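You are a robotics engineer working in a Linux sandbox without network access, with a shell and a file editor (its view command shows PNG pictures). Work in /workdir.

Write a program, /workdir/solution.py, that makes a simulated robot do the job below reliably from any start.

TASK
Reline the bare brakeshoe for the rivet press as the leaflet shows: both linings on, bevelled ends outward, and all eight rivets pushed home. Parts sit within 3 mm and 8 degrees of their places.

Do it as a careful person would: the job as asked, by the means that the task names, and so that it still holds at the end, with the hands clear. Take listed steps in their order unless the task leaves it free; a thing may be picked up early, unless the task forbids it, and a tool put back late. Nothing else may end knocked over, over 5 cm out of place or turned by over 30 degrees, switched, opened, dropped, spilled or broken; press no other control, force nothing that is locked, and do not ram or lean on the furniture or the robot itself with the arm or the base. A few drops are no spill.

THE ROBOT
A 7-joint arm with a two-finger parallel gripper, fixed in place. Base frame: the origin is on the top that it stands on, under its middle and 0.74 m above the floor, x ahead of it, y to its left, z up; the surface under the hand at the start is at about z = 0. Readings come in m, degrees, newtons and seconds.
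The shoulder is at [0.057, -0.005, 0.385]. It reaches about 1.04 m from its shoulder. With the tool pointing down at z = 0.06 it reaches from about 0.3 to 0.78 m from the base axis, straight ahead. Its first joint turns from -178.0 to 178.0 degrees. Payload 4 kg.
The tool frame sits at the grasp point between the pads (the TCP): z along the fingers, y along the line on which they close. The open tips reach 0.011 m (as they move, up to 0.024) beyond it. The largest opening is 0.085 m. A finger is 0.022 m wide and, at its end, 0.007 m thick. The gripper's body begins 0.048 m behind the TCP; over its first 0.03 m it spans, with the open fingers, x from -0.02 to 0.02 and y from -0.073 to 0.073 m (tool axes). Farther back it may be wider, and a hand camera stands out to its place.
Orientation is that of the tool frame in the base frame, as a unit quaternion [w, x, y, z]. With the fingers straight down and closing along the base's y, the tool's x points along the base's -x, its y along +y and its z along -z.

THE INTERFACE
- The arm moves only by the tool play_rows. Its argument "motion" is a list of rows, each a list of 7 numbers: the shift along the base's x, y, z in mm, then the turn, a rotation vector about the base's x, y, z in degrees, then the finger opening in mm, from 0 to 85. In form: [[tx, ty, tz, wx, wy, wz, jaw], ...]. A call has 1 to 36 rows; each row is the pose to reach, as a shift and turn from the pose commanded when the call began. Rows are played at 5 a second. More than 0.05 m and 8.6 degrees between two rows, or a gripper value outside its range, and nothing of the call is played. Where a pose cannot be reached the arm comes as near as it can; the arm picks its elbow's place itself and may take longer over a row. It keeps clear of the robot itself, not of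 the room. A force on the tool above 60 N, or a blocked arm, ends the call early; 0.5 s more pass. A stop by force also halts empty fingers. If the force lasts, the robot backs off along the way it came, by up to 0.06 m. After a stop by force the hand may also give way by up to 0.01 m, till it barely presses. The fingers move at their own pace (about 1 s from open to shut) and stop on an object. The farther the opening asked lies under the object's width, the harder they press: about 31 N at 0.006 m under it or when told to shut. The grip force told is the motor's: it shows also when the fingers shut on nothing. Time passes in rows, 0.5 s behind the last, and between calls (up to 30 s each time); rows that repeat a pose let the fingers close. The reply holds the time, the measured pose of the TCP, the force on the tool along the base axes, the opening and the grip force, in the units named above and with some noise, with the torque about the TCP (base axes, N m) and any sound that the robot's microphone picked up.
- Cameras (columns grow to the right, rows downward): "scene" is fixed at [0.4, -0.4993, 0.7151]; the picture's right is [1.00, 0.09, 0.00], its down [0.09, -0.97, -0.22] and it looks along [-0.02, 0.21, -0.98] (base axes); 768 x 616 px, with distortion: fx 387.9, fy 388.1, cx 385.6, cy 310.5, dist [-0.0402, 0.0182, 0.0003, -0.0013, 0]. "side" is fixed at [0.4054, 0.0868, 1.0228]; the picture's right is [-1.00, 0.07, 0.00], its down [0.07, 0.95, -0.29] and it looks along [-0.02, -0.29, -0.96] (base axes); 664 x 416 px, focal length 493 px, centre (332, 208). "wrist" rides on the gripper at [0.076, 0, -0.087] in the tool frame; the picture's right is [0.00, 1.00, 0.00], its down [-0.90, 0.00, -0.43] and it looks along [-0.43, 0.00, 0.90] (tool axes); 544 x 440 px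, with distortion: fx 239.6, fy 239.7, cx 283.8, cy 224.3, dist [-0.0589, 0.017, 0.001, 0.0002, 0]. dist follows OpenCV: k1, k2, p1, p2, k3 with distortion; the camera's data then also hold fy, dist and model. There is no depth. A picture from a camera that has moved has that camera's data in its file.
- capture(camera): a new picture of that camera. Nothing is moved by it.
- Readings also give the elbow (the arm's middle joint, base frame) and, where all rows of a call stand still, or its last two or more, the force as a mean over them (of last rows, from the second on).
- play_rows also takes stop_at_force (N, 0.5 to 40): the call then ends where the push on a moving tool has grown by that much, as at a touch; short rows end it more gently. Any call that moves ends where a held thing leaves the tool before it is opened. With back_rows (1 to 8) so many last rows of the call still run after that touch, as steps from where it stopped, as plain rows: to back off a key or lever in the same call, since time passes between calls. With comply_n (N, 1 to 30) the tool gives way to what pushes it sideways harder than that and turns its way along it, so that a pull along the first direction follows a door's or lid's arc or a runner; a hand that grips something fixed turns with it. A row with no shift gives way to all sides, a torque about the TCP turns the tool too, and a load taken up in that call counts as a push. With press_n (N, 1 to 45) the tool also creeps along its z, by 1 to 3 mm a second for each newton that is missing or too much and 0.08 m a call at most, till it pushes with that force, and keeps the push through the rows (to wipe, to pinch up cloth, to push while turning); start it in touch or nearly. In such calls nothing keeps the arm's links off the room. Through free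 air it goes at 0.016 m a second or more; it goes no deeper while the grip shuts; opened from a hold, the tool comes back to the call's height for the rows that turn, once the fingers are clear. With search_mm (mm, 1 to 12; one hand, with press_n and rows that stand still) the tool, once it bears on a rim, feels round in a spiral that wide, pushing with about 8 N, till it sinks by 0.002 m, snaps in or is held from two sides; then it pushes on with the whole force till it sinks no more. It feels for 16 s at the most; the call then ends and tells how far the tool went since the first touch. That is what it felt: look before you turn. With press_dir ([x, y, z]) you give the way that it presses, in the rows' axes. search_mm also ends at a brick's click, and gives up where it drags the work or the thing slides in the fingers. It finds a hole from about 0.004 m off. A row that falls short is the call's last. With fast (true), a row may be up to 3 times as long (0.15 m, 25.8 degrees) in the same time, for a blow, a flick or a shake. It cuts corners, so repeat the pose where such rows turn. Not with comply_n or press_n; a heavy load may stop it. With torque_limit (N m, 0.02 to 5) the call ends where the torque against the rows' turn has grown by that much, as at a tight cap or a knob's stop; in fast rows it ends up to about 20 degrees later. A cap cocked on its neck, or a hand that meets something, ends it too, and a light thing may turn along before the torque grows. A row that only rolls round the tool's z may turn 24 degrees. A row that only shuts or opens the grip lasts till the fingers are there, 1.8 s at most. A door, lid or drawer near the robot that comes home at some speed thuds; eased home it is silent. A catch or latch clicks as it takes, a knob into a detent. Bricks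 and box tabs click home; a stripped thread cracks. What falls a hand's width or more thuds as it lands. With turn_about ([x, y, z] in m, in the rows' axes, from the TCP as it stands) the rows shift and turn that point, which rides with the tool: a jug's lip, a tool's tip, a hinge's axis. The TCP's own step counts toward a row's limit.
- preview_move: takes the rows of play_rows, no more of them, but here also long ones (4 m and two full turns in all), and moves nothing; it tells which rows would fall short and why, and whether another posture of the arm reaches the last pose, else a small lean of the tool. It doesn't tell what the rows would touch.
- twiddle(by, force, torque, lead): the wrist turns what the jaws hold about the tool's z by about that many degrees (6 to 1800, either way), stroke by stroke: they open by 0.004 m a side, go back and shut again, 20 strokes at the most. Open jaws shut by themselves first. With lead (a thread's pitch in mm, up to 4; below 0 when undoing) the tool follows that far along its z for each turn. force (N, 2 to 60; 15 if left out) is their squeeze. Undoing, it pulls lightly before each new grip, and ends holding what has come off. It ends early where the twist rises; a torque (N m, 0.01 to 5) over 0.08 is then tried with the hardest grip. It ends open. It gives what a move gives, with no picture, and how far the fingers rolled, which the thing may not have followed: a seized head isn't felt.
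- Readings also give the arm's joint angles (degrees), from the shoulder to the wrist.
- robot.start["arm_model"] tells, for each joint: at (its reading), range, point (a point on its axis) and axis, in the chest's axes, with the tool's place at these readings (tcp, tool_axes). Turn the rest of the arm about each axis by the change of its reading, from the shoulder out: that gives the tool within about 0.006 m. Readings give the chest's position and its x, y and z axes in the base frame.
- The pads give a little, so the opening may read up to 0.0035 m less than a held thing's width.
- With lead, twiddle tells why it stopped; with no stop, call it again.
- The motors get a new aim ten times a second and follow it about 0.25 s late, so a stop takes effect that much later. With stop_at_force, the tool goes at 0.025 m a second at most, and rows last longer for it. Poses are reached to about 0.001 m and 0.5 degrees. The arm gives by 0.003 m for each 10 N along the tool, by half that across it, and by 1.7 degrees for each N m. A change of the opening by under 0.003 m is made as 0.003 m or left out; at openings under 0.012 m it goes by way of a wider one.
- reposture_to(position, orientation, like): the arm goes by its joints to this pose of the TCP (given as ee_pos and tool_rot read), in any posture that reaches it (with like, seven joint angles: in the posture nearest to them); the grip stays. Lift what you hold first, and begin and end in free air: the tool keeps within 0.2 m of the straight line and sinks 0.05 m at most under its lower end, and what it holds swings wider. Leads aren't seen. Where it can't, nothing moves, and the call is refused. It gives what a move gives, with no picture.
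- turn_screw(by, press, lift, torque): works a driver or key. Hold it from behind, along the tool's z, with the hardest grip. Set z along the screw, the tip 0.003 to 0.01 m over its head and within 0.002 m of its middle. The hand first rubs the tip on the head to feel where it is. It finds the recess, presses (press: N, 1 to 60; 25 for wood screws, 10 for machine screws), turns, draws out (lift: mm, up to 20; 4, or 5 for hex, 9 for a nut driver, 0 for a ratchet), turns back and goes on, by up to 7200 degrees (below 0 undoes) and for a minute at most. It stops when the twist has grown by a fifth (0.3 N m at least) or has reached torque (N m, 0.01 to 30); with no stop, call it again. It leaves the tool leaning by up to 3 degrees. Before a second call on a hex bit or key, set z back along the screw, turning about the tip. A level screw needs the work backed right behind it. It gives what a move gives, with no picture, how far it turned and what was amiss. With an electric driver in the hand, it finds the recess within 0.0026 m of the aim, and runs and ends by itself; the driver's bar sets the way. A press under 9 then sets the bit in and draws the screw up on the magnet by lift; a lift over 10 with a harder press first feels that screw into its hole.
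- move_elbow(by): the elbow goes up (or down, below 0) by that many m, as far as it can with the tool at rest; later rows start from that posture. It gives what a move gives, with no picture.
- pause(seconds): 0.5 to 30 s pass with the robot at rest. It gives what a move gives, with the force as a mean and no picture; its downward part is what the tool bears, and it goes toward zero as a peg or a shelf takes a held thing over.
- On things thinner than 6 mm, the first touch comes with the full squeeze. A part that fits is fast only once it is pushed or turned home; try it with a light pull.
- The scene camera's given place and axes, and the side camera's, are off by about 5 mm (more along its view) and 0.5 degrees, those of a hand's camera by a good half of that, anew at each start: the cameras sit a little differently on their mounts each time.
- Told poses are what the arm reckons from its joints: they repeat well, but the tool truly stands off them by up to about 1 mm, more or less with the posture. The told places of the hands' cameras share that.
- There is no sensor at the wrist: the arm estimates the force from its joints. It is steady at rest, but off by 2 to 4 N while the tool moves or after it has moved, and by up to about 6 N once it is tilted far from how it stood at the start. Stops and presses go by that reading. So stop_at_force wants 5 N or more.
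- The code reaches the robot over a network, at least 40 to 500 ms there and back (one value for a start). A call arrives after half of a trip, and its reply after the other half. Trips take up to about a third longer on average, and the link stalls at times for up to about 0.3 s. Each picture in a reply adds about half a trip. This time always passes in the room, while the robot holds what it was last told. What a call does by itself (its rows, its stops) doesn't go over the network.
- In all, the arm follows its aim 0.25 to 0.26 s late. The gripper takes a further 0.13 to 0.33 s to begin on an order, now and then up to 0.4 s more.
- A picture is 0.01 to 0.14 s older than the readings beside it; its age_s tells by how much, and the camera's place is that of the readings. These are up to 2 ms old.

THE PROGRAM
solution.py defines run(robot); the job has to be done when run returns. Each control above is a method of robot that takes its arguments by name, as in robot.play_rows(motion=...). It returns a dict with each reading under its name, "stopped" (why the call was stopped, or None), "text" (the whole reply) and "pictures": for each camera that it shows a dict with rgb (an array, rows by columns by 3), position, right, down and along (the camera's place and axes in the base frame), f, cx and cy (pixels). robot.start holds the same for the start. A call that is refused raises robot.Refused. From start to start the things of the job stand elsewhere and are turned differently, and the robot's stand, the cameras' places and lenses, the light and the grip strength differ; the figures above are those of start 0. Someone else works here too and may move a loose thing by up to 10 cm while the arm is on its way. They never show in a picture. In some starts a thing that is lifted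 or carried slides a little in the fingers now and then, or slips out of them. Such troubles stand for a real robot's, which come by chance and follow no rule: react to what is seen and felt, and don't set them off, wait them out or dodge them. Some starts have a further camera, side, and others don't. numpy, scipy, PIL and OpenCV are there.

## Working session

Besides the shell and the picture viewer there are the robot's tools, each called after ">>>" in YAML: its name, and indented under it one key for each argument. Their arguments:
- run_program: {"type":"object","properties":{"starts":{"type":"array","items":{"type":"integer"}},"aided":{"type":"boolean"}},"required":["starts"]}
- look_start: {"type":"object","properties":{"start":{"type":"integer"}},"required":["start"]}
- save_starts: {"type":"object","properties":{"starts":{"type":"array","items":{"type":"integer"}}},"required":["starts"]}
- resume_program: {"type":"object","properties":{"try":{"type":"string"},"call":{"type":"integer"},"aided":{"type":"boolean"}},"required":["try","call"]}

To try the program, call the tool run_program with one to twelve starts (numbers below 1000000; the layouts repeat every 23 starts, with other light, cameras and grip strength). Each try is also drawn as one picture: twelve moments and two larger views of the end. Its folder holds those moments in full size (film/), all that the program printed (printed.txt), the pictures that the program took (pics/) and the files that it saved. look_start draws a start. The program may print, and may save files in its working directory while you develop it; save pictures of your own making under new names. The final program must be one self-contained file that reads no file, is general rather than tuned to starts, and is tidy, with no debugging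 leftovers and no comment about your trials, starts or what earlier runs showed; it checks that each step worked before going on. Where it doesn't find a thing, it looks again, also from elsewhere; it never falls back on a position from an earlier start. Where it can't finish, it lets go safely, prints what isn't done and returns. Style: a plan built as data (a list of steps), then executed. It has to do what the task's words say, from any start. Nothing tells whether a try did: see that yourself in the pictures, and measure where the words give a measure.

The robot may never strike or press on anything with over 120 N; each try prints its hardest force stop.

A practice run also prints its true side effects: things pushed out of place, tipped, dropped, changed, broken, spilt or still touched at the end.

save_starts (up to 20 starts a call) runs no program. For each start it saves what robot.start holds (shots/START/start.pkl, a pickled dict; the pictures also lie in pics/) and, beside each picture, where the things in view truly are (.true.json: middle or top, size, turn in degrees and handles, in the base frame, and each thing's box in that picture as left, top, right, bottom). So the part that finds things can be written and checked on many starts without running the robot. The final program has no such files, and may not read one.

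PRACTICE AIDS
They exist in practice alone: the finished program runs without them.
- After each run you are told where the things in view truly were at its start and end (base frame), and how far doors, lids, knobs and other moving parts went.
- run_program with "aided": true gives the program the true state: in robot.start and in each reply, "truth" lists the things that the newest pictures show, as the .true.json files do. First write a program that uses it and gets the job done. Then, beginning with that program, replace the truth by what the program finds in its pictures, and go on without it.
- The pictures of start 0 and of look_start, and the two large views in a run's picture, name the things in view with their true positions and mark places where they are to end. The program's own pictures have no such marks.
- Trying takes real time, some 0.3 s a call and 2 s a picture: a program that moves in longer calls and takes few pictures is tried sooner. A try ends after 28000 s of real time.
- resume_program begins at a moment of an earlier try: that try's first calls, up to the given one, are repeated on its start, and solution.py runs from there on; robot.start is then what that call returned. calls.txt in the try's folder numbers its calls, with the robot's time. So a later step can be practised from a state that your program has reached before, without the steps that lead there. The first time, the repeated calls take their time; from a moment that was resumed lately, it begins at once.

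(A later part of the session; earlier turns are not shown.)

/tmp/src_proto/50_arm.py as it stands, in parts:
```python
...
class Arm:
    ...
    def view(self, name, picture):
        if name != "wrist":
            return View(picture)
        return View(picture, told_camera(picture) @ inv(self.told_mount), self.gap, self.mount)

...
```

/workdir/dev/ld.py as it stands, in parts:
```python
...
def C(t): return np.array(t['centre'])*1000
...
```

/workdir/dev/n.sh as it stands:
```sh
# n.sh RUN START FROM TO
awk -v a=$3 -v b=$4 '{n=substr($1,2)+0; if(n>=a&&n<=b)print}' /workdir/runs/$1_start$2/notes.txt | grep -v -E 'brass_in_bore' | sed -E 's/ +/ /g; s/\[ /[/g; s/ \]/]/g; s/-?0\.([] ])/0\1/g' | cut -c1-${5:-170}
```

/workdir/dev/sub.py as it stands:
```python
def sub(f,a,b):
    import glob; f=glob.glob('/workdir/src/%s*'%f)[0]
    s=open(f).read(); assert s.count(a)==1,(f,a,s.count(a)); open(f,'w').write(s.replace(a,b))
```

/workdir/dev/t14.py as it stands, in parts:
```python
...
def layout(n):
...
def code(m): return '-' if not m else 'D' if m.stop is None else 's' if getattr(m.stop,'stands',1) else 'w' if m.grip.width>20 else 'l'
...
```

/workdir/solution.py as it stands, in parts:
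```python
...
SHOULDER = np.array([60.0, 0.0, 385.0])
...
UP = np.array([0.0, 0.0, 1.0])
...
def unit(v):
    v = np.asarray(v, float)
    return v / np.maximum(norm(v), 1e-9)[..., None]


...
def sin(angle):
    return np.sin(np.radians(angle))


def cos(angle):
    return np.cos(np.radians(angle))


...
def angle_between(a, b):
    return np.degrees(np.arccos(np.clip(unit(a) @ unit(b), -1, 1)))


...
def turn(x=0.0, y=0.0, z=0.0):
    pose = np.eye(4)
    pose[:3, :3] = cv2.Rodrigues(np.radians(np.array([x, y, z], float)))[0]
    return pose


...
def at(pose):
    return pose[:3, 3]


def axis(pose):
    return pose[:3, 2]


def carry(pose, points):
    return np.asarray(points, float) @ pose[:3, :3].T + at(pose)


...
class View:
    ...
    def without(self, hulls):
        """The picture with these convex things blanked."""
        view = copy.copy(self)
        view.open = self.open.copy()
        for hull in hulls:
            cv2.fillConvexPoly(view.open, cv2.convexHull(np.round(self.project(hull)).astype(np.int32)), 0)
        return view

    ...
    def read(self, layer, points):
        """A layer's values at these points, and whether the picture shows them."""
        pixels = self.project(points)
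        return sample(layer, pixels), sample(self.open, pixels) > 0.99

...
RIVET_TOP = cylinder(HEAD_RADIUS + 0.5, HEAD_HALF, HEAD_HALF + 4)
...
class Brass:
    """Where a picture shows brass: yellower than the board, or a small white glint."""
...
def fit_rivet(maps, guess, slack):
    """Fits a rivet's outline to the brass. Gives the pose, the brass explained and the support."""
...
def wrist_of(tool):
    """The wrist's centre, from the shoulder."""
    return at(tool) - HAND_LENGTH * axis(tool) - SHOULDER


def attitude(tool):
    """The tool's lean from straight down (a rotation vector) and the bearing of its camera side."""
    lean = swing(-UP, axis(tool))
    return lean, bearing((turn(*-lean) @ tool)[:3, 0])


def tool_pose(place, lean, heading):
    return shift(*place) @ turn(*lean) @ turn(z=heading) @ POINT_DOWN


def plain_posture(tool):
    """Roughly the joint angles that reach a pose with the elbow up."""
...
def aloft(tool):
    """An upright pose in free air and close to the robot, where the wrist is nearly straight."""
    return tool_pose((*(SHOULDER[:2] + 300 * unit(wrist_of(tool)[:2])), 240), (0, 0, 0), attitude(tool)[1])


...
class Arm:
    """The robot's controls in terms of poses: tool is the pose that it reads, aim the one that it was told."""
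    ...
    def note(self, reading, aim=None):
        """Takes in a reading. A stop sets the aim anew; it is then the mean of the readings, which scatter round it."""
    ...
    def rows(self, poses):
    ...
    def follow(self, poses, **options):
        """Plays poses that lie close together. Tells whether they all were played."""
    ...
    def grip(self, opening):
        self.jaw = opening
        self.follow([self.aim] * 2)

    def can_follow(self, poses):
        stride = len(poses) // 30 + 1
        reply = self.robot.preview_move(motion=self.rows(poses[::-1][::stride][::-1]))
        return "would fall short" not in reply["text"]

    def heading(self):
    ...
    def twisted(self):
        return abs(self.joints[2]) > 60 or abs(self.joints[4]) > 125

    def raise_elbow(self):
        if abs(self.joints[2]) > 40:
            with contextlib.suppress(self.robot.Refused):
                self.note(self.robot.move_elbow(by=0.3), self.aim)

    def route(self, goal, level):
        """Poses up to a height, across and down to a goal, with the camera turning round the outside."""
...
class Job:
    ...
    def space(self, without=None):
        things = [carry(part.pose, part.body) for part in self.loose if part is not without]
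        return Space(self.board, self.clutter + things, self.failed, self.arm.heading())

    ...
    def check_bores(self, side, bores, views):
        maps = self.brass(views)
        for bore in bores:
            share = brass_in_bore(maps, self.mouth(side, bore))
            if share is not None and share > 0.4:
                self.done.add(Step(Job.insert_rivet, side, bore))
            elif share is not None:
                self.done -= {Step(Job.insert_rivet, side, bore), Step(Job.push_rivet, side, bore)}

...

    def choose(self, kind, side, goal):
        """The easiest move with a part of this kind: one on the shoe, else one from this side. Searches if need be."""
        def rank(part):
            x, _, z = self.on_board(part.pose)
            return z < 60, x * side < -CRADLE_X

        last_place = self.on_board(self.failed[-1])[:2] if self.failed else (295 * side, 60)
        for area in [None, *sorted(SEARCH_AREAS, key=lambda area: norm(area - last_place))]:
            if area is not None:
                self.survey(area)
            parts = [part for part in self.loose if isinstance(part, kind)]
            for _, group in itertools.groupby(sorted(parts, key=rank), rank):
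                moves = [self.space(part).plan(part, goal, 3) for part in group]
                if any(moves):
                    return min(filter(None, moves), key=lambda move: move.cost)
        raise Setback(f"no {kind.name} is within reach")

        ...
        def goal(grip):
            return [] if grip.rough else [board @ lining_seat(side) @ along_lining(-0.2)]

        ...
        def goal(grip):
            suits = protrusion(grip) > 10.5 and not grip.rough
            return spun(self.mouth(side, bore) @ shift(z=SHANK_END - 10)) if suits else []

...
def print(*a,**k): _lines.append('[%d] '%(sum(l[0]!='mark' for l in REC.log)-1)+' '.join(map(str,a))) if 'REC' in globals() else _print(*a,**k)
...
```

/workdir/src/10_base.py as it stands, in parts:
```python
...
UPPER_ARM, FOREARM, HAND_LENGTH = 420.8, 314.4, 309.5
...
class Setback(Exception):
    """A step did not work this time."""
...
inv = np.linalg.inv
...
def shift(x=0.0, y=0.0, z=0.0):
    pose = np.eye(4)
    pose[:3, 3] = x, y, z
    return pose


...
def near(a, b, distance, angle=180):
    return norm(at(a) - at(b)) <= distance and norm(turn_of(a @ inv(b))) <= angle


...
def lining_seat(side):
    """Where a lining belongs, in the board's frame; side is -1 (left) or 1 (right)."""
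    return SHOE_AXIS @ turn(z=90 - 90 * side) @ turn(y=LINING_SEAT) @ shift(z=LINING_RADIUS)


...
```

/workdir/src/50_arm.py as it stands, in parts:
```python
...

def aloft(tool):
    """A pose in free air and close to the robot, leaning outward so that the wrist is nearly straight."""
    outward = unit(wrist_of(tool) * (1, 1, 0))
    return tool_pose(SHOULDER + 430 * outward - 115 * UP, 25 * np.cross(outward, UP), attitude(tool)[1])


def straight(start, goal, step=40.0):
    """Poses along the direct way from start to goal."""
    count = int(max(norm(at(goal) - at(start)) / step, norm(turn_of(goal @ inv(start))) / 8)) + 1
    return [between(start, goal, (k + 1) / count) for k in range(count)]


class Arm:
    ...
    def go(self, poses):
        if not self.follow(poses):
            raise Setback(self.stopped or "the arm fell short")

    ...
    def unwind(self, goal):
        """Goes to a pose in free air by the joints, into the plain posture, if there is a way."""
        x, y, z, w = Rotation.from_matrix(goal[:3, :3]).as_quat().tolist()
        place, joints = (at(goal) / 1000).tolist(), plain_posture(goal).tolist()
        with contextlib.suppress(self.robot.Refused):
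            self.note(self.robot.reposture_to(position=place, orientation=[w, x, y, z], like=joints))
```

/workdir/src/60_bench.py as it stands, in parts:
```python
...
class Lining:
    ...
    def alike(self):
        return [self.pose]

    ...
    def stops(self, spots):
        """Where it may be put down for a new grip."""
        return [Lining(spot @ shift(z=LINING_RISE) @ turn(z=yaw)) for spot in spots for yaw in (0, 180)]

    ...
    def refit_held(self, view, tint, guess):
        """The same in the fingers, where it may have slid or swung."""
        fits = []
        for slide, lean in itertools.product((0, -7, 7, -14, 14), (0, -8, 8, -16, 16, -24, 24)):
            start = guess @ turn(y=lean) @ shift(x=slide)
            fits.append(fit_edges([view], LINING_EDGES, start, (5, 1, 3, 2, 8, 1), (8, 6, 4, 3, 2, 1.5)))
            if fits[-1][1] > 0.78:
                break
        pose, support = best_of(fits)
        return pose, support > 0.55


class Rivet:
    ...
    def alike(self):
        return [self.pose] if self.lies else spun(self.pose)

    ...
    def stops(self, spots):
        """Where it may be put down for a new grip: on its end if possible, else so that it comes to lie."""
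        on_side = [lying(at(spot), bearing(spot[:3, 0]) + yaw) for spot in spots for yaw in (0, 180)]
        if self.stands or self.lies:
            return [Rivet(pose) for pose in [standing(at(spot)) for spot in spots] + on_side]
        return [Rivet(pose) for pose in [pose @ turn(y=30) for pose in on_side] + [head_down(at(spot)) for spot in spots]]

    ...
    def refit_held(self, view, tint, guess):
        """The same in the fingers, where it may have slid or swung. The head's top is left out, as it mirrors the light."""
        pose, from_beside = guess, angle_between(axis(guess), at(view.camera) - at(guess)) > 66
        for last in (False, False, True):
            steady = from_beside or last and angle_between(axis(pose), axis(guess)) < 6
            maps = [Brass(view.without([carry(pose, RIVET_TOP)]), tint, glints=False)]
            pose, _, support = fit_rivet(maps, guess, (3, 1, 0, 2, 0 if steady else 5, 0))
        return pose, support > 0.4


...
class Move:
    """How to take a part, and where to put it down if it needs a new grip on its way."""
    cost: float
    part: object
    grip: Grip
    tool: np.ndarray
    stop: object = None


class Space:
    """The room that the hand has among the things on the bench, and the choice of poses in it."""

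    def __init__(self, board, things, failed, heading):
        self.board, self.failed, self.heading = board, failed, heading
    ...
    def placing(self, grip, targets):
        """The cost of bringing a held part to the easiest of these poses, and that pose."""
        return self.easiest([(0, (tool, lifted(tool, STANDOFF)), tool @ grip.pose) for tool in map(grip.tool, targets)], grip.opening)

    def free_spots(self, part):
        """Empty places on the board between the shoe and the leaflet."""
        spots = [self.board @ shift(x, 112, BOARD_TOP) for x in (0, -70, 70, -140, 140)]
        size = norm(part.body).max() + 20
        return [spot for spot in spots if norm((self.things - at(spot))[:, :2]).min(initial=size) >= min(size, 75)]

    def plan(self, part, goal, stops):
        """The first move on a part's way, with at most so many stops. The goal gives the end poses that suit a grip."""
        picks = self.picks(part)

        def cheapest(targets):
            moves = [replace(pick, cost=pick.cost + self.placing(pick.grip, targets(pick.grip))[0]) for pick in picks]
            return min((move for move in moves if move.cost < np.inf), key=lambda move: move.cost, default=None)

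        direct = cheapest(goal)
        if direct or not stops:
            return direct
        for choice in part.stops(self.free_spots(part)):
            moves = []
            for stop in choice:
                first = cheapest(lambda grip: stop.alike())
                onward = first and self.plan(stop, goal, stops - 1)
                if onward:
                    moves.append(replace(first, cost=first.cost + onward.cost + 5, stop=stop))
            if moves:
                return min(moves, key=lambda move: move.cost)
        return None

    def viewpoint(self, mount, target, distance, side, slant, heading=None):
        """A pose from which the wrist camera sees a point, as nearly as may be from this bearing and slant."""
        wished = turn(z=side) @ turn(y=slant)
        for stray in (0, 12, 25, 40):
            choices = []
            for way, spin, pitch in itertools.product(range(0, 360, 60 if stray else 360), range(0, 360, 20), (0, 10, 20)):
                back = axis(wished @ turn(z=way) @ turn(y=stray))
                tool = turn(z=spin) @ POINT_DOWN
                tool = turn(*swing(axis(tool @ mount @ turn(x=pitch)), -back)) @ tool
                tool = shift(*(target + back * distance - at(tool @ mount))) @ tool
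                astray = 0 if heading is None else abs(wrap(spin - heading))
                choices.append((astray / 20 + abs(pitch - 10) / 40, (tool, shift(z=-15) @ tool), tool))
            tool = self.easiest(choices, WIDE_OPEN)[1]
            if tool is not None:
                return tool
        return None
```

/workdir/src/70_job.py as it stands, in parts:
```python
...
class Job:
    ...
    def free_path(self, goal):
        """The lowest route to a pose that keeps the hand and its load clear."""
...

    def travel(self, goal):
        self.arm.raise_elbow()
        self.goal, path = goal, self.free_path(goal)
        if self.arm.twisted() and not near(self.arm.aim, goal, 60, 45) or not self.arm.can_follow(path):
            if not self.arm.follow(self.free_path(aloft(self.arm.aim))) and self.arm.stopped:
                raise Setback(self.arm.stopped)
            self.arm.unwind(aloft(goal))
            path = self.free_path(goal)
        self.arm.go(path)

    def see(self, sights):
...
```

```bash
cd /workdir && python - <<'E'
exec(open('dev/sub.py').read())
s=open('src/60_bench.py').read()
a=s.index('    def plan(self'); b=s.index('    def viewpoint(')
s=s[:a]+'''    def plan(self, part, goal, stops):
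        """The first move on a part's way, with at most so many stops. The goal gives the end poses that suit a grip."""
        picks = self.picks(part)

        def towards(targets):
            return cheapest(replace(pick, cost=pick.cost + self.placing(pick.grip, targets(pick.grip))[0]) for pick in picks)

        def by_way_of(stop):
            first = towards(lambda grip: stop.alike())
            onward = first and self.plan(stop, goal, stops - 1)
            return onward and replace(first, cost=first.cost + onward.cost + 5, stop=stop)

        detours = map(by_way_of, part.stops(self.free_spots(part)) if stops else [])
        return towards(goal) or cheapest(itertools.islice(filter(None, detours), 2))

'''+s[b:]
s=s.replace('''    stop: object = None

''','''    stop: object = None


def cheapest(moves):
    return min((move for move in moves if move and move.cost < np.inf), key=lambda move: move.cost, default=None)

''')
open('src/60_bench.py','w').write(s)
sub(70,'''                moves = [self.space(part).plan(part, goal, 3) for part in group]
                if any(moves):
                    return min(filter(None, moves), key=lambda move: move.cost)
''','''                move = self.best_move(list(group), goal)
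                if move:
                    return move
''')
sub(70,'''    def choose(self, kind, side, goal):''','''    def best_move(self, parts, goal):
        """The easiest move with one of these parts, passing over those for which the arm has no posture."""
        for _ in range(4):
            move = cheapest(self.space(part).plan(part, goal, 3) for part in parts)
            if move is None or self.arm.can_reach(move.tool):
                break
            self.failed.append(move.tool)
        return move

    def choose(self, kind, side, goal):''')
sub(50,'''    def can_follow(self, poses):
        stride = len(poses) // 30 + 1
        reply = self.robot.preview_move(motion=self.rows(poses[::-1][::stride][::-1]))
        return "would fall short" not in reply["text"]
''','''    def preview(self, poses):
        stride = len(poses) // 30 + 1
        return self.robot.preview_move(motion=self.rows(poses[::-1][::stride][::-1]))["text"]

    def can_follow(self, poses):
        return "would fall short" not in self.preview(poses)

    def can_reach(self, goal):
        return "no clear posture" not in self.preview(self.route(goal, 200))
''')
sub(60,'''        """The same in the fingers, where it may have slid or swung. The head's top is left out, as it mirrors the light."""
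        pose, from_beside = guess, angle_between(axis(guess), at(view.camera) - at(guess)) > 66
        for last in (False, False, True):
            steady = from_beside or last and angle_between(axis(pose), axis(guess)) < 6
            maps = [Brass(view.without([carry(pose, RIVET_TOP)]), tint, glints=False)]
            pose, _, support = fit_rivet(maps, guess, (3, 1, 0, 2, 0 if steady else 5, 0))
''','''        """The same in the fingers, where it may have slid or swung.

        The head's top mirrors the light, so it is left out where enough else is in view.
        """
        pose, slant = guess, angle_between(axis(guess), at(view.camera) - at(guess))
        for last in (False, False, True):
            steady = slant > 66 or last and angle_between(axis(pose), axis(guess)) < 6
            brass = Brass(view.without([carry(pose, RIVET_TOP)]), tint, glints=False) if slant > 28 else Brass(view, tint)
            pose, _, support = fit_rivet([brass], guess, (3, 1, 0, 2, 0 if steady else 5, 0))
''')
sub(70,'share > 0.4','share > 0.25')
E
cat > dev/flip.py <<'E'
def run(robot):
    robot.start=robot.capture(camera='wrist')
    if 'ee_pos' not in robot.start: robot.start={**robot.pause(seconds=0.5),'pictures':robot.start['pictures']}
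    arm=Arm(robot); arm.jaw=0 if arm.gap<14 else arm.gap; print(np.round(arm.joints)); t0=arm.aim
    print(arm.follow(arm.route(aloft(arm.aim),200)),np.round(arm.joints))
    def un(goal):
        x, y, z, w = Rotation.from_matrix(goal[:3, :3]).as_quat().tolist()
        try: r=robot.reposture_to(position=(at(goal)/1000).tolist(),orientation=[w,x,y,z],like=plain_posture(goal).tolist()); arm.note(r); print('unwind',np.round(arm.joints),plain_posture(goal).round(),round(arm.gap,1))
        except robot.Refused as e: print('refused',str(e)[:300])
    un(aloft(t0))
    if arm.twisted():
        arm.raise_elbow(); print('elbow',np.round(arm.joints)); un(aloft(t0))
E
cat src/*.py dev/flip.py > solution.py; sed -n '224,228p' runs/014_start34/calls.txt | cut -c1-100; sed -n '281,286p' runs/014_start28/calls.txt | cut -c1-100;  grep -n -E 'unwind|!!|raise_elbow|: ' runs/014_start30/notes.txt | grep -v survey | cut -c1-200
```

```text
224 440.6 s play_rows
225 442.3 s play_rows
226 443.7 s move_elbow
227 446.0 s play_rows
228 449.7 s play_rows
281 549.7 s play_rows
282 551.6 s play_rows
283 553.4 s play_rows
284 555.2 s move_elbow
285 559.8 s play_rows
286 564.7 s play_rows
2:[5] travel>raise_elbow [-33.  32. -72.  96.  31.  76. 136.] [  7.  15.  -7.  97.   2.  68. 165.]
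4:[18] travel>raise_elbow [ 89.  34.  50. 122. -37.  45. -74.] [ 70.  28.  23. 121. -17.  38. -95.]
8:[25] travel>raise_elbow [-53.  40. -52. 135.  37.  41.  67.] [-26.  29. -14. 136.   4.  32. 106.]
17:[55] travel>raise_elbow [ 66.  79. -42.  39.  44.  80. 134.] [ 72.  75. -18.  40.  21.  75. 141.]
25:[71] lay lining left: the lining does not lie on its holes
27:[88] travel>raise_elbow [  26.   48.  -56.  103. -140.  -62.   83.] [  46.   36.  -21.  104. -166.  -51.  108.]
28:[90] travel>unwind [ 70.  14.   1. 127.  -1.  39.  36.]
102:[206] travel>raise_elbow [ 82.  64.  44. 141. -47.  22. -90.] [  66.   56.   22.  140.   18.   15. -158.]
116:[223] travel>raise_elbow [136.  54.  75. 136. -49.  32. -94.] [ 128.   42.   58.  136.  -20.   21. -125.]
136:[258] travel>raise_elbow [-22.  50. -42. 134.  18.  21.   4.] [  2.  40.  -8. 135. -42.  28.  68.]
163:[319] travel>raise_elbow [-25.  74. -44. 127.  16.  -8.  82.] [ -1.  61. -11. 128.  74. -37.  15.]
166:[327] travel>raise_elbow [  78.   75.   50.   74.  153.  -78. -127.] [  69.   68.   28.   74.  173.  -74. -142.]
167:[328] travel>unwind [  77.   15.   26.  128.  170.  -40. -140.]
168:[329]   !! play_rows 560.3 None ["out of reach, approached as far as the arm can: row 7 (row 7: the arm would meet the robot's body; short by 0.003 m and 4.0 degrees)"]
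169:[330] insert rivet 4 right: the arm fell short
170:[331]   !! play_rows 562.3 None ["out of reach, approached as far as the arm can: row 1 (row 1: the arm would meet the robot's body; short by 0.009 m and 0.0 degrees)"]
171:[333]   !! play_rows 564.6 None ["out of reach, approached as far as the arm can: row 2 (row 2: the arm would meet the robot's body; short by 0.029 m and 1.0 degrees)"]
172:[335] travel>unwind [ 81.  14.  -1. 127.   0.  39. -62.]
183:[354] travel>raise_elbow [  0.  30. -56. 136.  58.  29.  79.] [ 15.  22. -34. 137.  36.  19. 102.]
```

>>> resume_program:
  try: "014_start34"
  call: 226

```text
start 34: the program ran to its end; ended at 452 s after 6 calls; force stops 0; side effects: rl rivet is still touched; picture: runs/015_start34/film.png
truly, at the start (base frame, m): brake lining middle [0.557, 0.324, 0.017], turned 104.0 degrees; lining rivet middle [0.622, 0.165, 0.024], turned -55.0 degrees; lining rivet middle [0.701, 0.063, 0.012], turned 28.0 degrees; lining rivet middle [0.713, 0.161, 0.024], turned -78.0 degrees; lining rivet middle [0.66, 0.171, 0.024], turned -112.0 degrees; brake lining middle [0.173, -0.131, 0.023], turned -128.0 degrees; lining rivet middle [0.235, -0.28, 0.024], turned 176.0 degrees; lining rivet middle [0.347, -0.271, 0.024], turned -25.0 degrees; lining rivet middle [0.118, -0.244, 0.012], turned -26.0 degrees; lining rivet middle [0.273, -0.339, 0.024], turned -58.0 degrees; lining leaflet middle [0.591, -0.21, 0.133], turned -136.0 degrees; blue shorts middle [0.05, -0.368, 0.033], its own corners (two of the hem, then the upper outer ends) [[0.007, -0.398, 0.001], [0.094, -0.478, 0.001], [0.181, -0.411, 0.003], [0.094, -0.286, 0.003]], the middle of its top edge [0.117, -0.411, 0.001], 18%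 lying open
truly, at the end (base frame, m): brake lining middle [0.43, 0.055, 0.081], turned 45.0 degrees; lining rivet middle [0.398, 0.044, 0.088], turned -64.0 degrees; lining rivet middle [0.459, 0.063, 0.064], turned -119.0 degrees; brake lining middle [0.341, -0.033, 0.081], turned -135.0 degrees; lining rivet middle [0.206, -0.424, 0.247], turned 174.0 degrees; lining rivet middle [0.347, -0.271, 0.024], turned -25.0 degrees; lining rivet middle [0.118, -0.244, 0.012], turned -26.0 degrees; lining rivet middle [0.273, -0.339, 0.024], turned -58.0 degrees; blue shorts middle [0.05, -0.368, 0.033], its own corners (two of the hem, then the upper outer ends) [[0.007, -0.398, 0.001], [0.094, -0.478, 0.001], [0.181, -0.411, 0.003], [0.094, -0.286, 0.003]], the middle of its top edge [0.117, -0.411, 0.001], 18% lying open
[ -48.   52.   33.  113.  131.  -54. -173.]
True [ -12.   32.   82.  129.  110.  -41. -148.]
refused it found no way there; nothing moved
elbow [ -31.   17.   49.  128.  133.  -21. -170.]
refused it found no way there; nothing moved
```

>>> resume_program:
  try: "014_start28"
  call: 284

```text
start 28: the program ran to its end; ended at 571 s after 4 calls; force stops 0; side effects: none; picture: runs/016_start28/film.png
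truly, at the start (base frame, m): brake lining middle [0.194, 0.7, 0.019], turned 91.0 degrees; lining rivet middle [0.437, 0.633, 0.024], turned -1.0 degrees; lining rivet middle [0.387, 0.615, 0.024], turned 10.0 degrees; lining rivet middle [0.44, 0.603, 0.024], turned -152.0 degrees; lining rivet middle [0.291, 0.644, 0.024], turned 121.0 degrees; brake lining middle [0.23, 0.116, 0.023], turned -90.0 degrees; lining rivet middle [0.392, 0.036, 0.024], turned -19.0 degrees; lining rivet middle [0.46, 0.058, 0.005], turned -91.0 degrees; lining rivet middle [0.303, 0.1, 0.024], turned 156.0 degrees; lining rivet middle [0.3, 0.069, 0.024], turned -122.0 degrees; bare brakeshoe middle [0.265, 0.38, 0.054], turned -90.0 degrees; lining board middle [0.305, 0.38, 0.011], turned -90.0 degrees
truly, at the end (base frame, m): brake lining middle [0.264, 0.443, 0.081], turned 90.0 degrees; lining rivet middle [0.28, 0.413, 0.088], turned -11.0 degrees; lining rivet middle [0.28, 0.47, 0.064], turned 29.0 degrees; lining rivet middle [0.25, 0.47, 0.064], turned -129.0 degrees; lining rivet middle [0.25, 0.413, 0.088], turned 124.0 degrees; brake lining middle [0.265, 0.317, 0.081], turned -90.0 degrees; lining rivet middle [0.28, 0.347, 0.088], turned -9.0 degrees; lining rivet middle [0.377, 0.379, 0.024], turned 164.0 degrees; lining rivet middle [0.25, 0.347, 0.088], turned 135.0 degrees; lining rivet middle [0.25, 0.291, 0.064], turned -128.0 degrees; bare brakeshoe middle [0.265, 0.38, 0.054], turned -90.0 degrees; lining board middle [0.305, 0.38, 0.011], turned -90.0 degrees; lining leaflet middle [0.57, 0.381, 0.133], turned -92.0 degrees
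[  70.   77.   31.   48.  168.  -92. -146.]
True [119.  42.  92. 128. 105. -53. -82.]
unwind [ 59.  14.   0. 127.  -1.  15.  26.] [ 60.  14.   0. 127.  -0.  14.  24.] 23.2
```

```bash
cd /workdir && cat >> dev/flip.py <<'E'
    def al(tool,lean):
        outward = unit(wrist_of(tool) * (1, 1, 0))
        return tool_pose(SHOULDER + (300+309.5*sin(lean)) * outward + (165-309.5*cos(lean)) * UP, lean * np.cross(outward, UP), attitude(tool)[1])
    if arm.twisted():
        print(arm.follow(arm.route(al(t0,36),200)),np.round(arm.joints)); un(al(t0,36))
    for k in range(3):
      if arm.twisted():
        arm.note(robot.move_elbow(by=0.3)); print('elbow',np.round(arm.joints)); un(al(t0,36))
E
cat src/*.py dev/flip.py > solution.py
```

```text
(no output)
```

>>> resume_program:
  try: "014_start34"
  call: 226

```text
start 34: the program ran to its end; ended at 454 s after 8 calls; force stops 0; side effects: rl rivet is still touched; picture: runs/017_start34/film.png
truly, at the start (base frame, m): brake lining middle [0.557, 0.324, 0.017], turned 104.0 degrees; lining rivet middle [0.622, 0.165, 0.024], turned -55.0 degrees; lining rivet middle [0.701, 0.063, 0.012], turned 28.0 degrees; lining rivet middle [0.713, 0.161, 0.024], turned -78.0 degrees; lining rivet middle [0.66, 0.171, 0.024], turned -112.0 degrees; brake lining middle [0.173, -0.131, 0.023], turned -128.0 degrees; lining rivet middle [0.235, -0.28, 0.024], turned 176.0 degrees; lining rivet middle [0.347, -0.271, 0.024], turned -25.0 degrees; lining rivet middle [0.118, -0.244, 0.012], turned -26.0 degrees; lining rivet middle [0.273, -0.339, 0.024], turned -58.0 degrees; lining leaflet middle [0.591, -0.21, 0.133], turned -136.0 degrees; blue shorts middle [0.05, -0.368, 0.033], its own corners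 (two of the hem, then the upper outer ends) [[0.007, -0.398, 0.001], [0.094, -0.478, 0.001], [0.181, -0.411, 0.003], [0.094, -0.286, 0.003]], the middle of its top edge [0.117, -0.411, 0.001], 18% lying open
truly, at the end (base frame, m): brake lining middle [0.43, 0.055, 0.081], turned 45.0 degrees; brake lining middle [0.341, -0.033, 0.081], turned -135.0 degrees; lining rivet middle [0.225, -0.478, 0.281], turned 175.0 degrees; lining rivet middle [0.347, -0.271, 0.024], turned -25.0 degrees; lining rivet middle [0.118, -0.244, 0.012], turned -26.0 degrees; lining rivet middle [0.273, -0.339, 0.024], turned -58.0 degrees; blue shorts middle [0.05, -0.368, 0.033], its own corners (two of the hem, then the upper outer ends) [[0.007, -0.398, 0.001], [0.094, -0.478, 0.001], [0.181, -0.411, 0.003], [0.094, -0.286, 0.003]], the middle of its top edge [0.117, -0.411, 0.001], 18% lying open
[ -48.   52.   33.  113.  131.  -54. -173.]
True [ -12.   32.   82.  129.  110.  -40. -149.]
refused it found no way there; nothing moved
elbow [ -28.   18.   52.  128.  131.  -22. -169.]
refused it found no way there; nothing moved
True [ -37.   16.   40.  128.  108.  -12. -147.]
refused it found no way there; nothing moved
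```

```bash
cd /workdir && cat > dev/t21.py <<'E'
import pickle,glob,re,numpy as np
for d in sorted(glob.glob('runs/01[0-4]_*')):
    try: log=[c for c in pickle.load(open(d+'/log.pkl','rb')) if c[0]!='mark']
    except Exception as e: continue
    for n,(name,kw,r) in enumerate(log):
        if name=='reposture_to' and r['gripper_force']>5:
            p=[x for _,_,x in log[:n] if 'ee_pos' in x][-1]
            print(d[5:],n,np.round(p['joint angles']),np.round(r['joint angles']),r['finger_gap'])
E
python dev/t21.py
cat > dev/flip.py <<'E'
def run(robot):
    robot.start=robot.capture(camera='wrist')
    if 'ee_pos' not in robot.start: robot.start={**robot.pause(seconds=0.5),'pictures':robot.start['pictures']}
    arm=Arm(robot); arm.jaw=0 if arm.gap<14 else arm.gap; print(np.round(arm.joints)); t0=arm.aim
    print(arm.follow(arm.route(aloft(arm.aim),200)),np.round(arm.joints))
    def un(goal,like=True):
        x, y, z, w = Rotation.from_matrix(goal[:3, :3]).as_quat().tolist()
        try: r=robot.reposture_to(position=(at(goal)/1000).tolist(),orientation=[w,x,y,z],**({'like':plain_posture(goal).tolist()} if like else {})); arm.note(r); print('unwind',np.round(arm.joints),plain_posture(goal).round(),round(arm.gap,1))
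        except robot.Refused as e: print('refused',str(e)[:300])
    un(aloft(t0),False)
    t1=turn(z=45)@t0
    un(aloft(t1))
    print(arm.follow(arm.route(aloft(t1),200)),np.round(arm.joints))
    un(aloft(t1))
E
cat src/*.py dev/flip.py > solution.py
```

```text
(no output)
```

>>> resume_program:
  try: "014_start34"
  call: 226

```text
start 34: the program ran to its end; ended at 454 s after 7 calls; force stops 0; side effects: rl rivet is still touched; picture: runs/018_start34/film.png
truly, at the start (base frame, m): brake lining middle [0.557, 0.324, 0.017], turned 104.0 degrees; lining rivet middle [0.622, 0.165, 0.024], turned -55.0 degrees; lining rivet middle [0.701, 0.063, 0.012], turned 28.0 degrees; lining rivet middle [0.713, 0.161, 0.024], turned -78.0 degrees; lining rivet middle [0.66, 0.171, 0.024], turned -112.0 degrees; brake lining middle [0.173, -0.131, 0.023], turned -128.0 degrees; lining rivet middle [0.235, -0.28, 0.024], turned 176.0 degrees; lining rivet middle [0.347, -0.271, 0.024], turned -25.0 degrees; lining rivet middle [0.118, -0.244, 0.012], turned -26.0 degrees; lining rivet middle [0.273, -0.339, 0.024], turned -58.0 degrees; lining leaflet middle [0.591, -0.21, 0.133], turned -136.0 degrees; blue shorts middle [0.05, -0.368, 0.033], its own corners (two of the hem, then the upper outer ends) [[0.007, -0.398, 0.001], [0.094, -0.478, 0.001], [0.181, -0.411, 0.003], [0.094, -0.286, 0.003]], the middle of its top edge [0.117, -0.411, 0.001], 18% lying open
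truly, at the end (base frame, m): brake lining middle [0.43, 0.055, 0.081], turned 45.0 degrees; lining rivet middle [0.419, 0.023, 0.088], turned -29.0 degrees; brake lining middle [0.341, -0.033, 0.081], turned -135.0 degrees; lining rivet middle [0.478, -0.165, 0.247], turned -141.0 degrees; lining rivet middle [0.347, -0.271, 0.024], turned -25.0 degrees; lining rivet middle [0.118, -0.244, 0.012], turned -26.0 degrees; lining rivet middle [0.273, -0.339, 0.024], turned -58.0 degrees; lining leaflet middle [0.591, -0.21, 0.133], turned -136.0 degrees; bare brakeshoe middle [0.385, 0.011, 0.054], turned -135.0 degrees; lining board middle [0.414, -0.018, 0.011], turned -135.0 degrees
[ -48.   52.   33.  113.  131.  -54. -173.]
True [ -12.   32.   82.  129.  110.  -40. -148.]
unwind [ -12.   32.   82.  129.  111.  -40. -149.] [-70.  14.   0. 127.  -0.  14. -38.] 12.4
refused it found no way there; nothing moved
True [  36.   30.   78.  128.  113.  -38. -156.]
refused it found no way there; nothing moved
```

```bash
cd /workdir && sh dev/n.sh 014 34 70 82 100
cat > dev/flip.py <<'E'
def run(robot):
    robot.start=robot.capture(camera='wrist')
    if 'ee_pos' not in robot.start: robot.start={**robot.pause(seconds=0.5),'pictures':robot.start['pictures']}
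    arm=Arm(robot); arm.jaw=0 if arm.gap<14 else arm.gap; print(np.round(arm.joints)); t0=arm.aim
    print(arm.follow(arm.route(aloft(arm.aim),200)),np.round(arm.joints))
    def un(goal,like=None):
        x, y, z, w = Rotation.from_matrix(goal[:3, :3]).as_quat().tolist()
        like=plain_posture(goal) if like is None else like
        try: r=robot.reposture_to(position=(at(goal)/1000).tolist(),orientation=[w,x,y,z],like=list(map(float,like))); arm.note(r); print('unwind',np.round(arm.joints),np.round(like),round(arm.gap,1))
        except robot.Refused as e: print('refused',np.round(like),str(e)[:300])
    g=aloft(t0); j0=np.array(arm.joints); j1=plain_posture(g)
    for s in (.2,.4,.6,.8,1): un(g,j0+(j1-j0)*s)
E
cat src/*.py dev/flip.py > solution.py
```

```text
[71] check_side>fit_lining [0.3 -0.3 -0.2] [0 -0.1 -0.1] sup 0.91
[71] confirm_shoe>fit_edges [-0.5 0.2 0] [0 0 0] sup 0.79
[71] check_side>misfit 0.21 0.36
[71] == STEP insert rivet 1 left t=133
[71] fetch>choose rivet at [-338.5 126. 33.5] tilt 0 cost 2.1 lam 22 w12 stop None j [24. 74. 0 48. 
[74] refit>fit_rivet [0.2 -0.8 0] [0 0 0] gain 374 sup 1.02
[76] pick_up>touch False left 0.1
[77] pick_up>grip 0 gap 12.4
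[81] inspect_load>refit_held [0.3 0.2 0] [0.7 0 0] True
[81] confirm_lining>fit_edges [-0.6 0.1 -0.2] [0.1 0.2 0] sup 0.96
```

>>> resume_program:
  try: "014_start34"
  call: 226

```text
start 34: the program ran to its end; ended at 452 s after 8 calls; force stops 0; side effects: rl rivet is still touched; picture: runs/019_start34/film.png
truly, at the start (base frame, m): brake lining middle [0.557, 0.324, 0.017], turned 104.0 degrees; lining rivet middle [0.622, 0.165, 0.024], turned -55.0 degrees; lining rivet middle [0.701, 0.063, 0.012], turned 28.0 degrees; lining rivet middle [0.713, 0.161, 0.024], turned -78.0 degrees; lining rivet middle [0.66, 0.171, 0.024], turned -112.0 degrees; brake lining middle [0.173, -0.131, 0.023], turned -128.0 degrees; lining rivet middle [0.235, -0.28, 0.024], turned 176.0 degrees; lining rivet middle [0.347, -0.271, 0.024], turned -25.0 degrees; lining rivet middle [0.118, -0.244, 0.012], turned -26.0 degrees; lining rivet middle [0.273, -0.339, 0.024], turned -58.0 degrees; lining leaflet middle [0.591, -0.21, 0.133], turned -136.0 degrees; blue shorts middle [0.05, -0.368, 0.033], its own corners (two of the hem, then the upper outer ends) [[0.007, -0.398, 0.001], [0.094, -0.478, 0.001], [0.181, -0.411, 0.003], [0.094, -0.286, 0.003]], the middle of its top edge [0.117, -0.411, 0.001], 18% lying open
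truly, at the end (base frame, m): brake lining middle [0.43, 0.055, 0.081], turned 45.0 degrees; brake lining middle [0.341, -0.033, 0.081], turned -135.0 degrees; lining rivet middle [0.205, -0.425, 0.247], turned 174.0 degrees; lining rivet middle [0.347, -0.271, 0.024], turned -25.0 degrees; lining rivet middle [0.118, -0.244, 0.012], turned -26.0 degrees; lining rivet middle [0.273, -0.339, 0.024], turned -58.0 degrees; blue shorts middle [0.05, -0.368, 0.033], its own corners (two of the hem, then the upper outer ends) [[0.007, -0.398, 0.001], [0.094, -0.478, 0.001], [0.181, -0.411, 0.003], [0.094, -0.286, 0.003]], the middle of its top edge [0.117, -0.411, 0.001], 18% lying open
[ -48.   52.   33.  113.  131.  -54. -173.]
True [ -12.   32.   82.  129.  110.  -40. -149.]
unwind [ -13.   31.   81.  129.  111.  -40. -149.] [ -24.   28.   66.  128.   88.  -29. -126.] 12.4
unwind [ -12.   31.   81.  129.  111.  -40. -149.] [ -35.   25.   49.  128.   66.  -19. -104.] 12.4
refused [-47.  21.  33. 128.  44.  -8. -82.] it found no way there; nothing moved
refused [-59.  17.  16. 127.  22.   3. -60.] it found no way there; nothing moved
refused [-70.  14.   0. 127.  -0.  14. -38.] it found no way there; nothing moved
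```

```bash
cd /workdir && python - <<'E'
s=open('dev/flip.py').read()
s=s[:s.index('    g=aloft(t0)')]+'''    g=aloft(t0); j0=np.array(arm.joints); j1=plain_posture(g)
    for d in (20,60,120):
        un(g@turn(z=-d),j0+np.eye(7)[6]*d)
        un(g@turn(z=-d))
    un(g,j0)
    arm.grip(40); robot.pause(seconds=1); un(g)
'''
open('dev/flip.py','w').write(s)
E
cat src/*.py dev/flip.py > solution.py
```

```text
(no output)
```

>>> resume_program:
  try: "014_start34"
  call: 226

```text
start 34: the program ran to its end; ended at 478 s after 13 calls; force stops 0; side effects: none; picture: runs/020_start34/film.png
truly, at the start (base frame, m): brake lining middle [0.557, 0.324, 0.017], turned 104.0 degrees; lining rivet middle [0.622, 0.165, 0.024], turned -55.0 degrees; lining rivet middle [0.701, 0.063, 0.012], turned 28.0 degrees; lining rivet middle [0.713, 0.161, 0.024], turned -78.0 degrees; lining rivet middle [0.66, 0.171, 0.024], turned -112.0 degrees; brake lining middle [0.173, -0.131, 0.023], turned -128.0 degrees; lining rivet middle [0.235, -0.28, 0.024], turned 176.0 degrees; lining rivet middle [0.347, -0.271, 0.024], turned -25.0 degrees; lining rivet middle [0.118, -0.244, 0.012], turned -26.0 degrees; lining rivet middle [0.273, -0.339, 0.024], turned -58.0 degrees; lining leaflet middle [0.591, -0.21, 0.133], turned -136.0 degrees; blue shorts middle [0.05, -0.368, 0.033], its own corners (two of the hem, then the upper outer ends) [[0.007, -0.398, 0.001], [0.094, -0.478, 0.001], [0.181, -0.411, 0.003], [0.094, -0.286, 0.003]], the middle of its top edge [0.117, -0.411, 0.001], 18% lying open
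truly, at the end (base frame, m): brake lining middle [0.43, 0.055, 0.081], turned 45.0 degrees; brake lining middle [0.341, -0.033, 0.081], turned -135.0 degrees; lining rivet middle [0.105, -0.28, 0.005], turned 17.0 degrees; lining rivet middle [0.347, -0.271, 0.024], turned -25.0 degrees; lining rivet middle [0.118, -0.244, 0.012], turned -26.0 degrees; lining rivet middle [0.273, -0.339, 0.024], turned -58.0 degrees; blue shorts middle [0.05, -0.368, 0.033], its own corners (two of the hem, then the upper outer ends) [[0.007, -0.398, 0.001], [0.094, -0.478, 0.001], [0.181, -0.411, 0.003], [0.094, -0.286, 0.003]], the middle of its top edge [0.117, -0.411, 0.001], 18% lying open
[ -48.   52.   33.  113.  131.  -54. -173.]
True [ -12.   32.   82.  129.  110.  -40. -149.]
unwind [ -13.   31.   80.  129.  111.  -40. -129.] [ -12.   32.   82.  129.  110.  -40. -129.] 12.4
refused [-70.  14.   0. 127.  -0.  14. -18.] it found no way there; nothing moved
unwind [-13.  31.  80. 128. 111. -39. -89.] [-12.  32.  82. 129. 110. -40. -89.] 12.4
refused [-70.  14.   0. 127.  -0.  14.  22.] it found no way there; nothing moved
unwind [-13.  31.  80. 128. 112. -39. -30.] [-12.  32.  82. 129. 110. -40. -29.] 12.4
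refused [-70.  14.   0. 127.  -0.  14.  82.] it found no way there; nothing moved
unwind [ -13.   32.   82.  129.  110.  -40. -149.] [ -12.   32.   82.  129.  110.  -40. -149.] 12.4
unwind [-71.  14.  -0. 127.   2.  14. -40.] [-70.  14.   0. 127.  -0.  14. -38.] 40.0
```

```bash
cd /workdir && python - <<'E'
s=open('dev/flip.py').read()
s=s[:s.index('    g=aloft(t0)')]+'''    def al(tool,lean):
        outward = unit(wrist_of(tool) * (1, 1, 0))
        return tool_pose(SHOULDER + (300+309.5*sin(lean)) * outward + (165-309.5*cos(lean)) * UP, lean * np.cross(outward, UP), attitude(tool)[1])
    print(arm.follow(arm.route(al(t0,60),200)),np.round(arm.joints))
    arm.note(robot.move_elbow(by=0.3)); print('elbow',np.round(arm.joints))
    print(arm.follow(arm.route(al(t0,25),200)),np.round(arm.joints))
    print(arm.follow(arm.route(al(t0,0),200)),np.round(arm.joints),arm.gap)
    un(aloft(t0)@turn(z=90))
    un(aloft(turn(z=90)@t0))
'''
open('dev/flip.py','w').write(s)
E
cat src/*.py dev/flip.py > solution.py
```

```text
(no output)
```

>>> resume_program:
  try: "014_start34"
  call: 226

```text
start 34: the program ran to its end; ended at 471 s after 9 calls; force stops 0; side effects: rl rivet is still touched; picture: runs/021_start34/film.png
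truly, at the start (base frame, m): brake lining middle [0.557, 0.324, 0.017], turned 104.0 degrees; lining rivet middle [0.622, 0.165, 0.024], turned -55.0 degrees; lining rivet middle [0.701, 0.063, 0.012], turned 28.0 degrees; lining rivet middle [0.713, 0.161, 0.024], turned -78.0 degrees; lining rivet middle [0.66, 0.171, 0.024], turned -112.0 degrees; brake lining middle [0.173, -0.131, 0.023], turned -128.0 degrees; lining rivet middle [0.235, -0.28, 0.024], turned 176.0 degrees; lining rivet middle [0.347, -0.271, 0.024], turned -25.0 degrees; lining rivet middle [0.118, -0.244, 0.012], turned -26.0 degrees; lining rivet middle [0.273, -0.339, 0.024], turned -58.0 degrees; lining leaflet middle [0.591, -0.21, 0.133], turned -136.0 degrees; blue shorts middle [0.05, -0.368, 0.033], its own corners (two of the hem, then the upper outer ends) [[0.007, -0.398, 0.001], [0.094, -0.478, 0.001], [0.181, -0.411, 0.003], [0.094, -0.286, 0.003]], the middle of its top edge [0.117, -0.411, 0.001], 18% lying open
truly, at the end (base frame, m): brake lining middle [0.43, 0.055, 0.081], turned 45.0 degrees; lining rivet middle [0.419, 0.023, 0.088], turned -29.0 degrees; lining rivet middle [0.438, 0.084, 0.064], turned 83.0 degrees; lining rivet middle [0.398, 0.044, 0.088], turned -64.0 degrees; lining rivet middle [0.459, 0.063, 0.064], turned -119.0 degrees; brake lining middle [0.341, -0.033, 0.081], turned -135.0 degrees; lining rivet middle [0.448, 0.224, 0.247], turned -96.0 degrees; lining rivet middle [0.347, -0.271, 0.024], turned -25.0 degrees; lining rivet middle [0.118, -0.244, 0.012], turned -26.0 degrees; lining rivet middle [0.273, -0.339, 0.024], turned -58.0 degrees; bare brakeshoe middle [0.385, 0.011, 0.054], turned -135.0 degrees; lining board middle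 [0.414, -0.018, 0.011], turned -135.0 degrees
[ -48.   52.   33.  113.  131.  -54. -173.]
True [ -12.   32.   82.  129.  110.  -40. -149.]
True [ -12.   35.   85.  128.   58.  -44. -109.]
elbow [-54.  14.  19. 127.  13. -21. -52.]
True [-86.  15. -19. 126.  20.  15. -57.]
True [-90.  16. -24. 126.   9.  40. -48.] 12.4
unwind [ -73.   14.   -2.  127.    1.   15. -128.] [ -70.   14.    0.  127.   -0.   14. -128.] 12.4
unwind [ 30.  14.  -1. 127.   1.  14. -50.] [ 31.  14.   0. 127.  -0.  14. -49.] 12.4
```

```bash
cd /workdir && python - <<'E'
exec(open('dev/sub.py').read())
sub(50,'''def aloft(tool):
    """A pose in free air and close to the robot, leaning outward so that the wrist is nearly straight."""
    outward = unit(wrist_of(tool) * (1, 1, 0))
    return tool_pose(SHOULDER + 430 * outward - 115 * UP, 25 * np.cross(outward, UP), attitude(tool)[1])
''','''def aloft(tool, lean=25):
    """A pose in free air and close to the robot, leaning outward. The wrist is straight at a lean of 39 degrees."""
    outward = unit(wrist_of(tool) * (1, 1, 0))
    wrist = SHOULDER + 300 * outward + 165 * UP
    return tool_pose(wrist, lean * np.cross(outward, UP), attitude(tool)[1]) @ shift(z=HAND_LENGTH)
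''')
sub(50,'''        """Goes to a pose in free air by the joints, into the plain posture, if there is a way."""''','''        """Goes to a pose in free air by the joints, into the plain posture. Tells whether there was a way."""''')
sub(50,'''like=joints))
''','''like=joints))
            return True
        return False
''')
sub(70,'''    def travel(self, goal):
        self.arm.raise_elbow()
        self.goal, path = goal, self.free_path(goal)
        if self.arm.twisted() and not near(self.arm.aim, goal, 60, 45) or not self.arm.can_follow(path):
            if not self.arm.follow(self.free_path(aloft(self.arm.aim))) and self.arm.stopped:
                raise Setback(self.arm.stopped)
            self.arm.unwind(aloft(goal))
            path = self.free_path(goal)
        self.arm.go(path)
''','''    def untwist(self, goal):
        """Brings the arm into its plain posture. If need be, a flipped wrist is led back through its straight position."""
        for leans in ((25,), (60, 25)):
            for lean in leans:
                if not self.arm.follow(self.free_path(aloft(self.arm.aim, lean))) and self.arm.stopped:
                    raise Setback(self.arm.stopped)
                self.arm.raise_elbow()
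            if self.arm.unwind(aloft(goal)) and not self.arm.twisted():
                return

    def travel(self, goal):
        self.arm.raise_elbow()
        self.goal, path = goal, self.free_path(goal)
        if (self.arm.twisted() and not near(self.arm.aim, goal, 60, 45)) or not self.arm.can_follow(path):
            self.untwist(goal)
            path = self.free_path(goal)
        self.arm.go(path)
''')
E
cat > dev/t22.py <<'E'
exec(open('/workdir/dev/t14.py').read().split("if __name__")[0])
for n in range(23):
    try: B,g,leaf,P=layout(n)
    except Exception as e: print(n,'n/a'); continue
    S=Space(B,[leaf,carry(B,cloth)],[],0); out=[]
    for t in g('brake lining'):
        q=carry(inv(B),C(t)); sd=np.sign(q[0]); t0=time.time()
        m=S.plan(Lining(shift(*C(t))@turn(z=t['yaw'])@shift(z=11.5)),lambda grip:[] if grip.rough else [B@lining_seat(sd)],3)
        out.append((q[:2].round().tolist(),code(m),m and round(float(m.cost),1),round(time.time()-t0,1)))
    print(n,carry(inv(B),SHOULDER)[:2].round(),out)
E
OMP_NUM_THREADS=1 python dev/t22.py
```

```text
0 [ 320. -265.] [([-234.0, -106.0], 'D', 1.2, 0.2), ([264.0, -35.0], 'D', 2.2, 0.2)]
1 [ 337. -223.] [([-294.0, -71.0], 'D', 0.9, 0.2), ([288.0, -48.0], 'D', 5.2, 0.1)]
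2 [ 280. -205.] [([-235.0, -80.0], 'D', 1.1, 0.3), ([264.0, -35.0], 'D', 8.9, 0.1)]
3 [ 280. -205.] [([-233.0, -24.0], 'D', 3.4, 0.1), ([264.0, -35.0], 'D', 8.9, 0.1)]
4 [ 330. -205.] [([-113.0, -126.0], 'D', 1.3, 0.2), ([264.0, -35.0], 'D', 4.9, 0.1)]
5 [ 380. -205.] [([-320.0, -71.0], 'D', 1.9, 0.1), ([264.0, -35.0], 'D', 3.1, 0.1)]
6 [ 280. -205.] [([-325.0, -109.0], 'D', 3.5, 0.1), ([264.0, -35.0], 'D', 8.9, 0.1)]
7 [ 280. -205.] [([-346.0, -46.0], 'D', 3.2, 0.2), ([264.0, -35.0], 'D', 8.9, 0.1)]
8 [ 330. -205.] [([-296.0, -52.0], 'D', 1.2, 0.2), ([232.0, -29.0], 'D', 10.6, 0.1)]
9 [ 330. -205.] [([-281.0, -108.0], 'D', 3.4, 0.1), ([264.0, -35.0], 'D', 4.9, 0.1)]
10 [ 330. -205.] [([-353.0, -30.0], 'D', 2.2, 0.1), ([270.0, -55.0], 'D', 10.1, 0.1)]
11 [ 238. -222.] [([-343.0, -100.0], 'D', 1.3, 0.3), ([250.0, -49.0], 'D', 10.6, 0.1)]
12 [ 280. -205.] [([-281.0, -112.0], 'D', 1.6, 0.2), ([264.0, -35.0], 'D', 8.9, 0.1)]
13 [ 238. -222.] [([-277.0, -93.0], 'D', 1.0, 0.3), ([243.0, -36.0], 'D', 11.5, 0.1)]
14 [ 330. -205.] [([-238.0, -121.0], 'D', 1.1, 0.3), ([264.0, -35.0], 'D', 4.9, 0.1)]
15 [ 280. -205.] [([-222.0, -69.0], 'D', 2.1, 0.3), ([264.0, -35.0], 'D', 8.9, 0.1)]
16 [ 430. -155.] [([-283.0, -82.0], 'D', 3.7, 0.1), ([264.0, -35.0], 's', 14.4, 0.7)]
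17 [ 380. -205.] [([-296.0, -73.0], 'D', 1.9, 0.2), ([264.0, -35.0], 'D', 3.1, 0.1)]
18 [ 238. -222.] [([-349.0, -57.0], 'D', 2.7, 0.2), ([264.0, -35.0], 'D', 8.9, 0.1)]
19 [ 280. -205.] [([-334.0, -10.0], 'D', 1.2, 0.2), ([264.0, -35.0], 'D', 8.9, 0.1)]
20 [ 330. -205.] [([-282.0, -101.0], 'D', 1.2, 0.2), ([264.0, -35.0], 'D', 4.9, 0.1)]
21 [ 280. -205.] [([-256.0, -98.0], 'D', 1.3, 0.2), ([264.0, -35.0], 'D', 8.9, 0.1)]
22 n/a
```

```bash
cd /workdir && python - <<'E'
exec(open('dev/sub.py').read())
sub(50,'lean=25','lean=22'); sub(50,'a lean of 39 degrees','a lean of 35 degrees'); sub(50,'300 * outward + 165 * UP','280 * outward + 150 * UP')
sub(70,'((25,), (60, 25))','((22,), (52, 22))')
open('dev/flip.py','w').write('''
def run(robot):
    robot.start=robot.capture(camera='wrist')
    if 'ee_pos' not in robot.start: robot.start={**robot.pause(seconds=0.5),'pictures':robot.start['pictures']}
    job=Job(robot); arm=job.arm; arm.jaw=0 if arm.gap<14 else arm.gap; print(np.round(arm.joints)); t0=arm.aim
    def fp(g): print(np.round(arm.joints)); return arm.route(g,200)
    job.free_path=fp
    job.untwist(t0); print(np.round(arm.joints))
''')
E
cat src/*.py dev/flip.py > solution.py
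```

```text
(no output)
```

>>> resume_program:
  try: "014_start34"
  call: 226

```text
start 34: the program ran to its end; ended at 463 s after 9 calls; force stops 0; side effects: rl rivet is still touched; picture: runs/022_start34/film.png
truly, at the start (base frame, m): brake lining middle [0.557, 0.324, 0.017], turned 104.0 degrees; lining rivet middle [0.622, 0.165, 0.024], turned -55.0 degrees; lining rivet middle [0.701, 0.063, 0.012], turned 28.0 degrees; lining rivet middle [0.713, 0.161, 0.024], turned -78.0 degrees; lining rivet middle [0.66, 0.171, 0.024], turned -112.0 degrees; brake lining middle [0.173, -0.131, 0.023], turned -128.0 degrees; lining rivet middle [0.235, -0.28, 0.024], turned 176.0 degrees; lining rivet middle [0.347, -0.271, 0.024], turned -25.0 degrees; lining rivet middle [0.118, -0.244, 0.012], turned -26.0 degrees; lining rivet middle [0.273, -0.339, 0.024], turned -58.0 degrees; lining leaflet middle [0.591, -0.21, 0.133], turned -136.0 degrees; blue shorts middle [0.05, -0.368, 0.033], its own corners (two of the hem, then the upper outer ends) [[0.007, -0.398, 0.001], [0.094, -0.478, 0.001], [0.181, -0.411, 0.003], [0.094, -0.286, 0.003]], the middle of its top edge [0.117, -0.411, 0.001], 18% lying open
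truly, at the end (base frame, m): brake lining middle [0.43, 0.055, 0.081], turned 45.0 degrees; brake lining middle [0.341, -0.033, 0.081], turned -135.0 degrees; lining rivet middle [0.194, -0.392, 0.224], turned 174.0 degrees; lining rivet middle [0.347, -0.271, 0.024], turned -25.0 degrees; lining rivet middle [0.118, -0.244, 0.012], turned -26.0 degrees; lining rivet middle [0.273, -0.339, 0.024], turned -58.0 degrees; blue shorts middle [0.05, -0.368, 0.033], its own corners (two of the hem, then the upper outer ends) [[0.007, -0.398, 0.001], [0.094, -0.478, 0.001], [0.181, -0.411, 0.003], [0.094, -0.286, 0.003]], the middle of its top edge [0.117, -0.411, 0.001], 18% lying open
[ -48.   52.   33.  113.  131.  -54. -173.]
[ -48.   52.   33.  113.  131.  -54. -173.]
[ -31.   17.   48.  133.  131.  -19. -169.]
[-36.  16.  43. 133.  36. -22. -76.]
[-71.  14.  -0. 131.  -1.  13. -36.]
```

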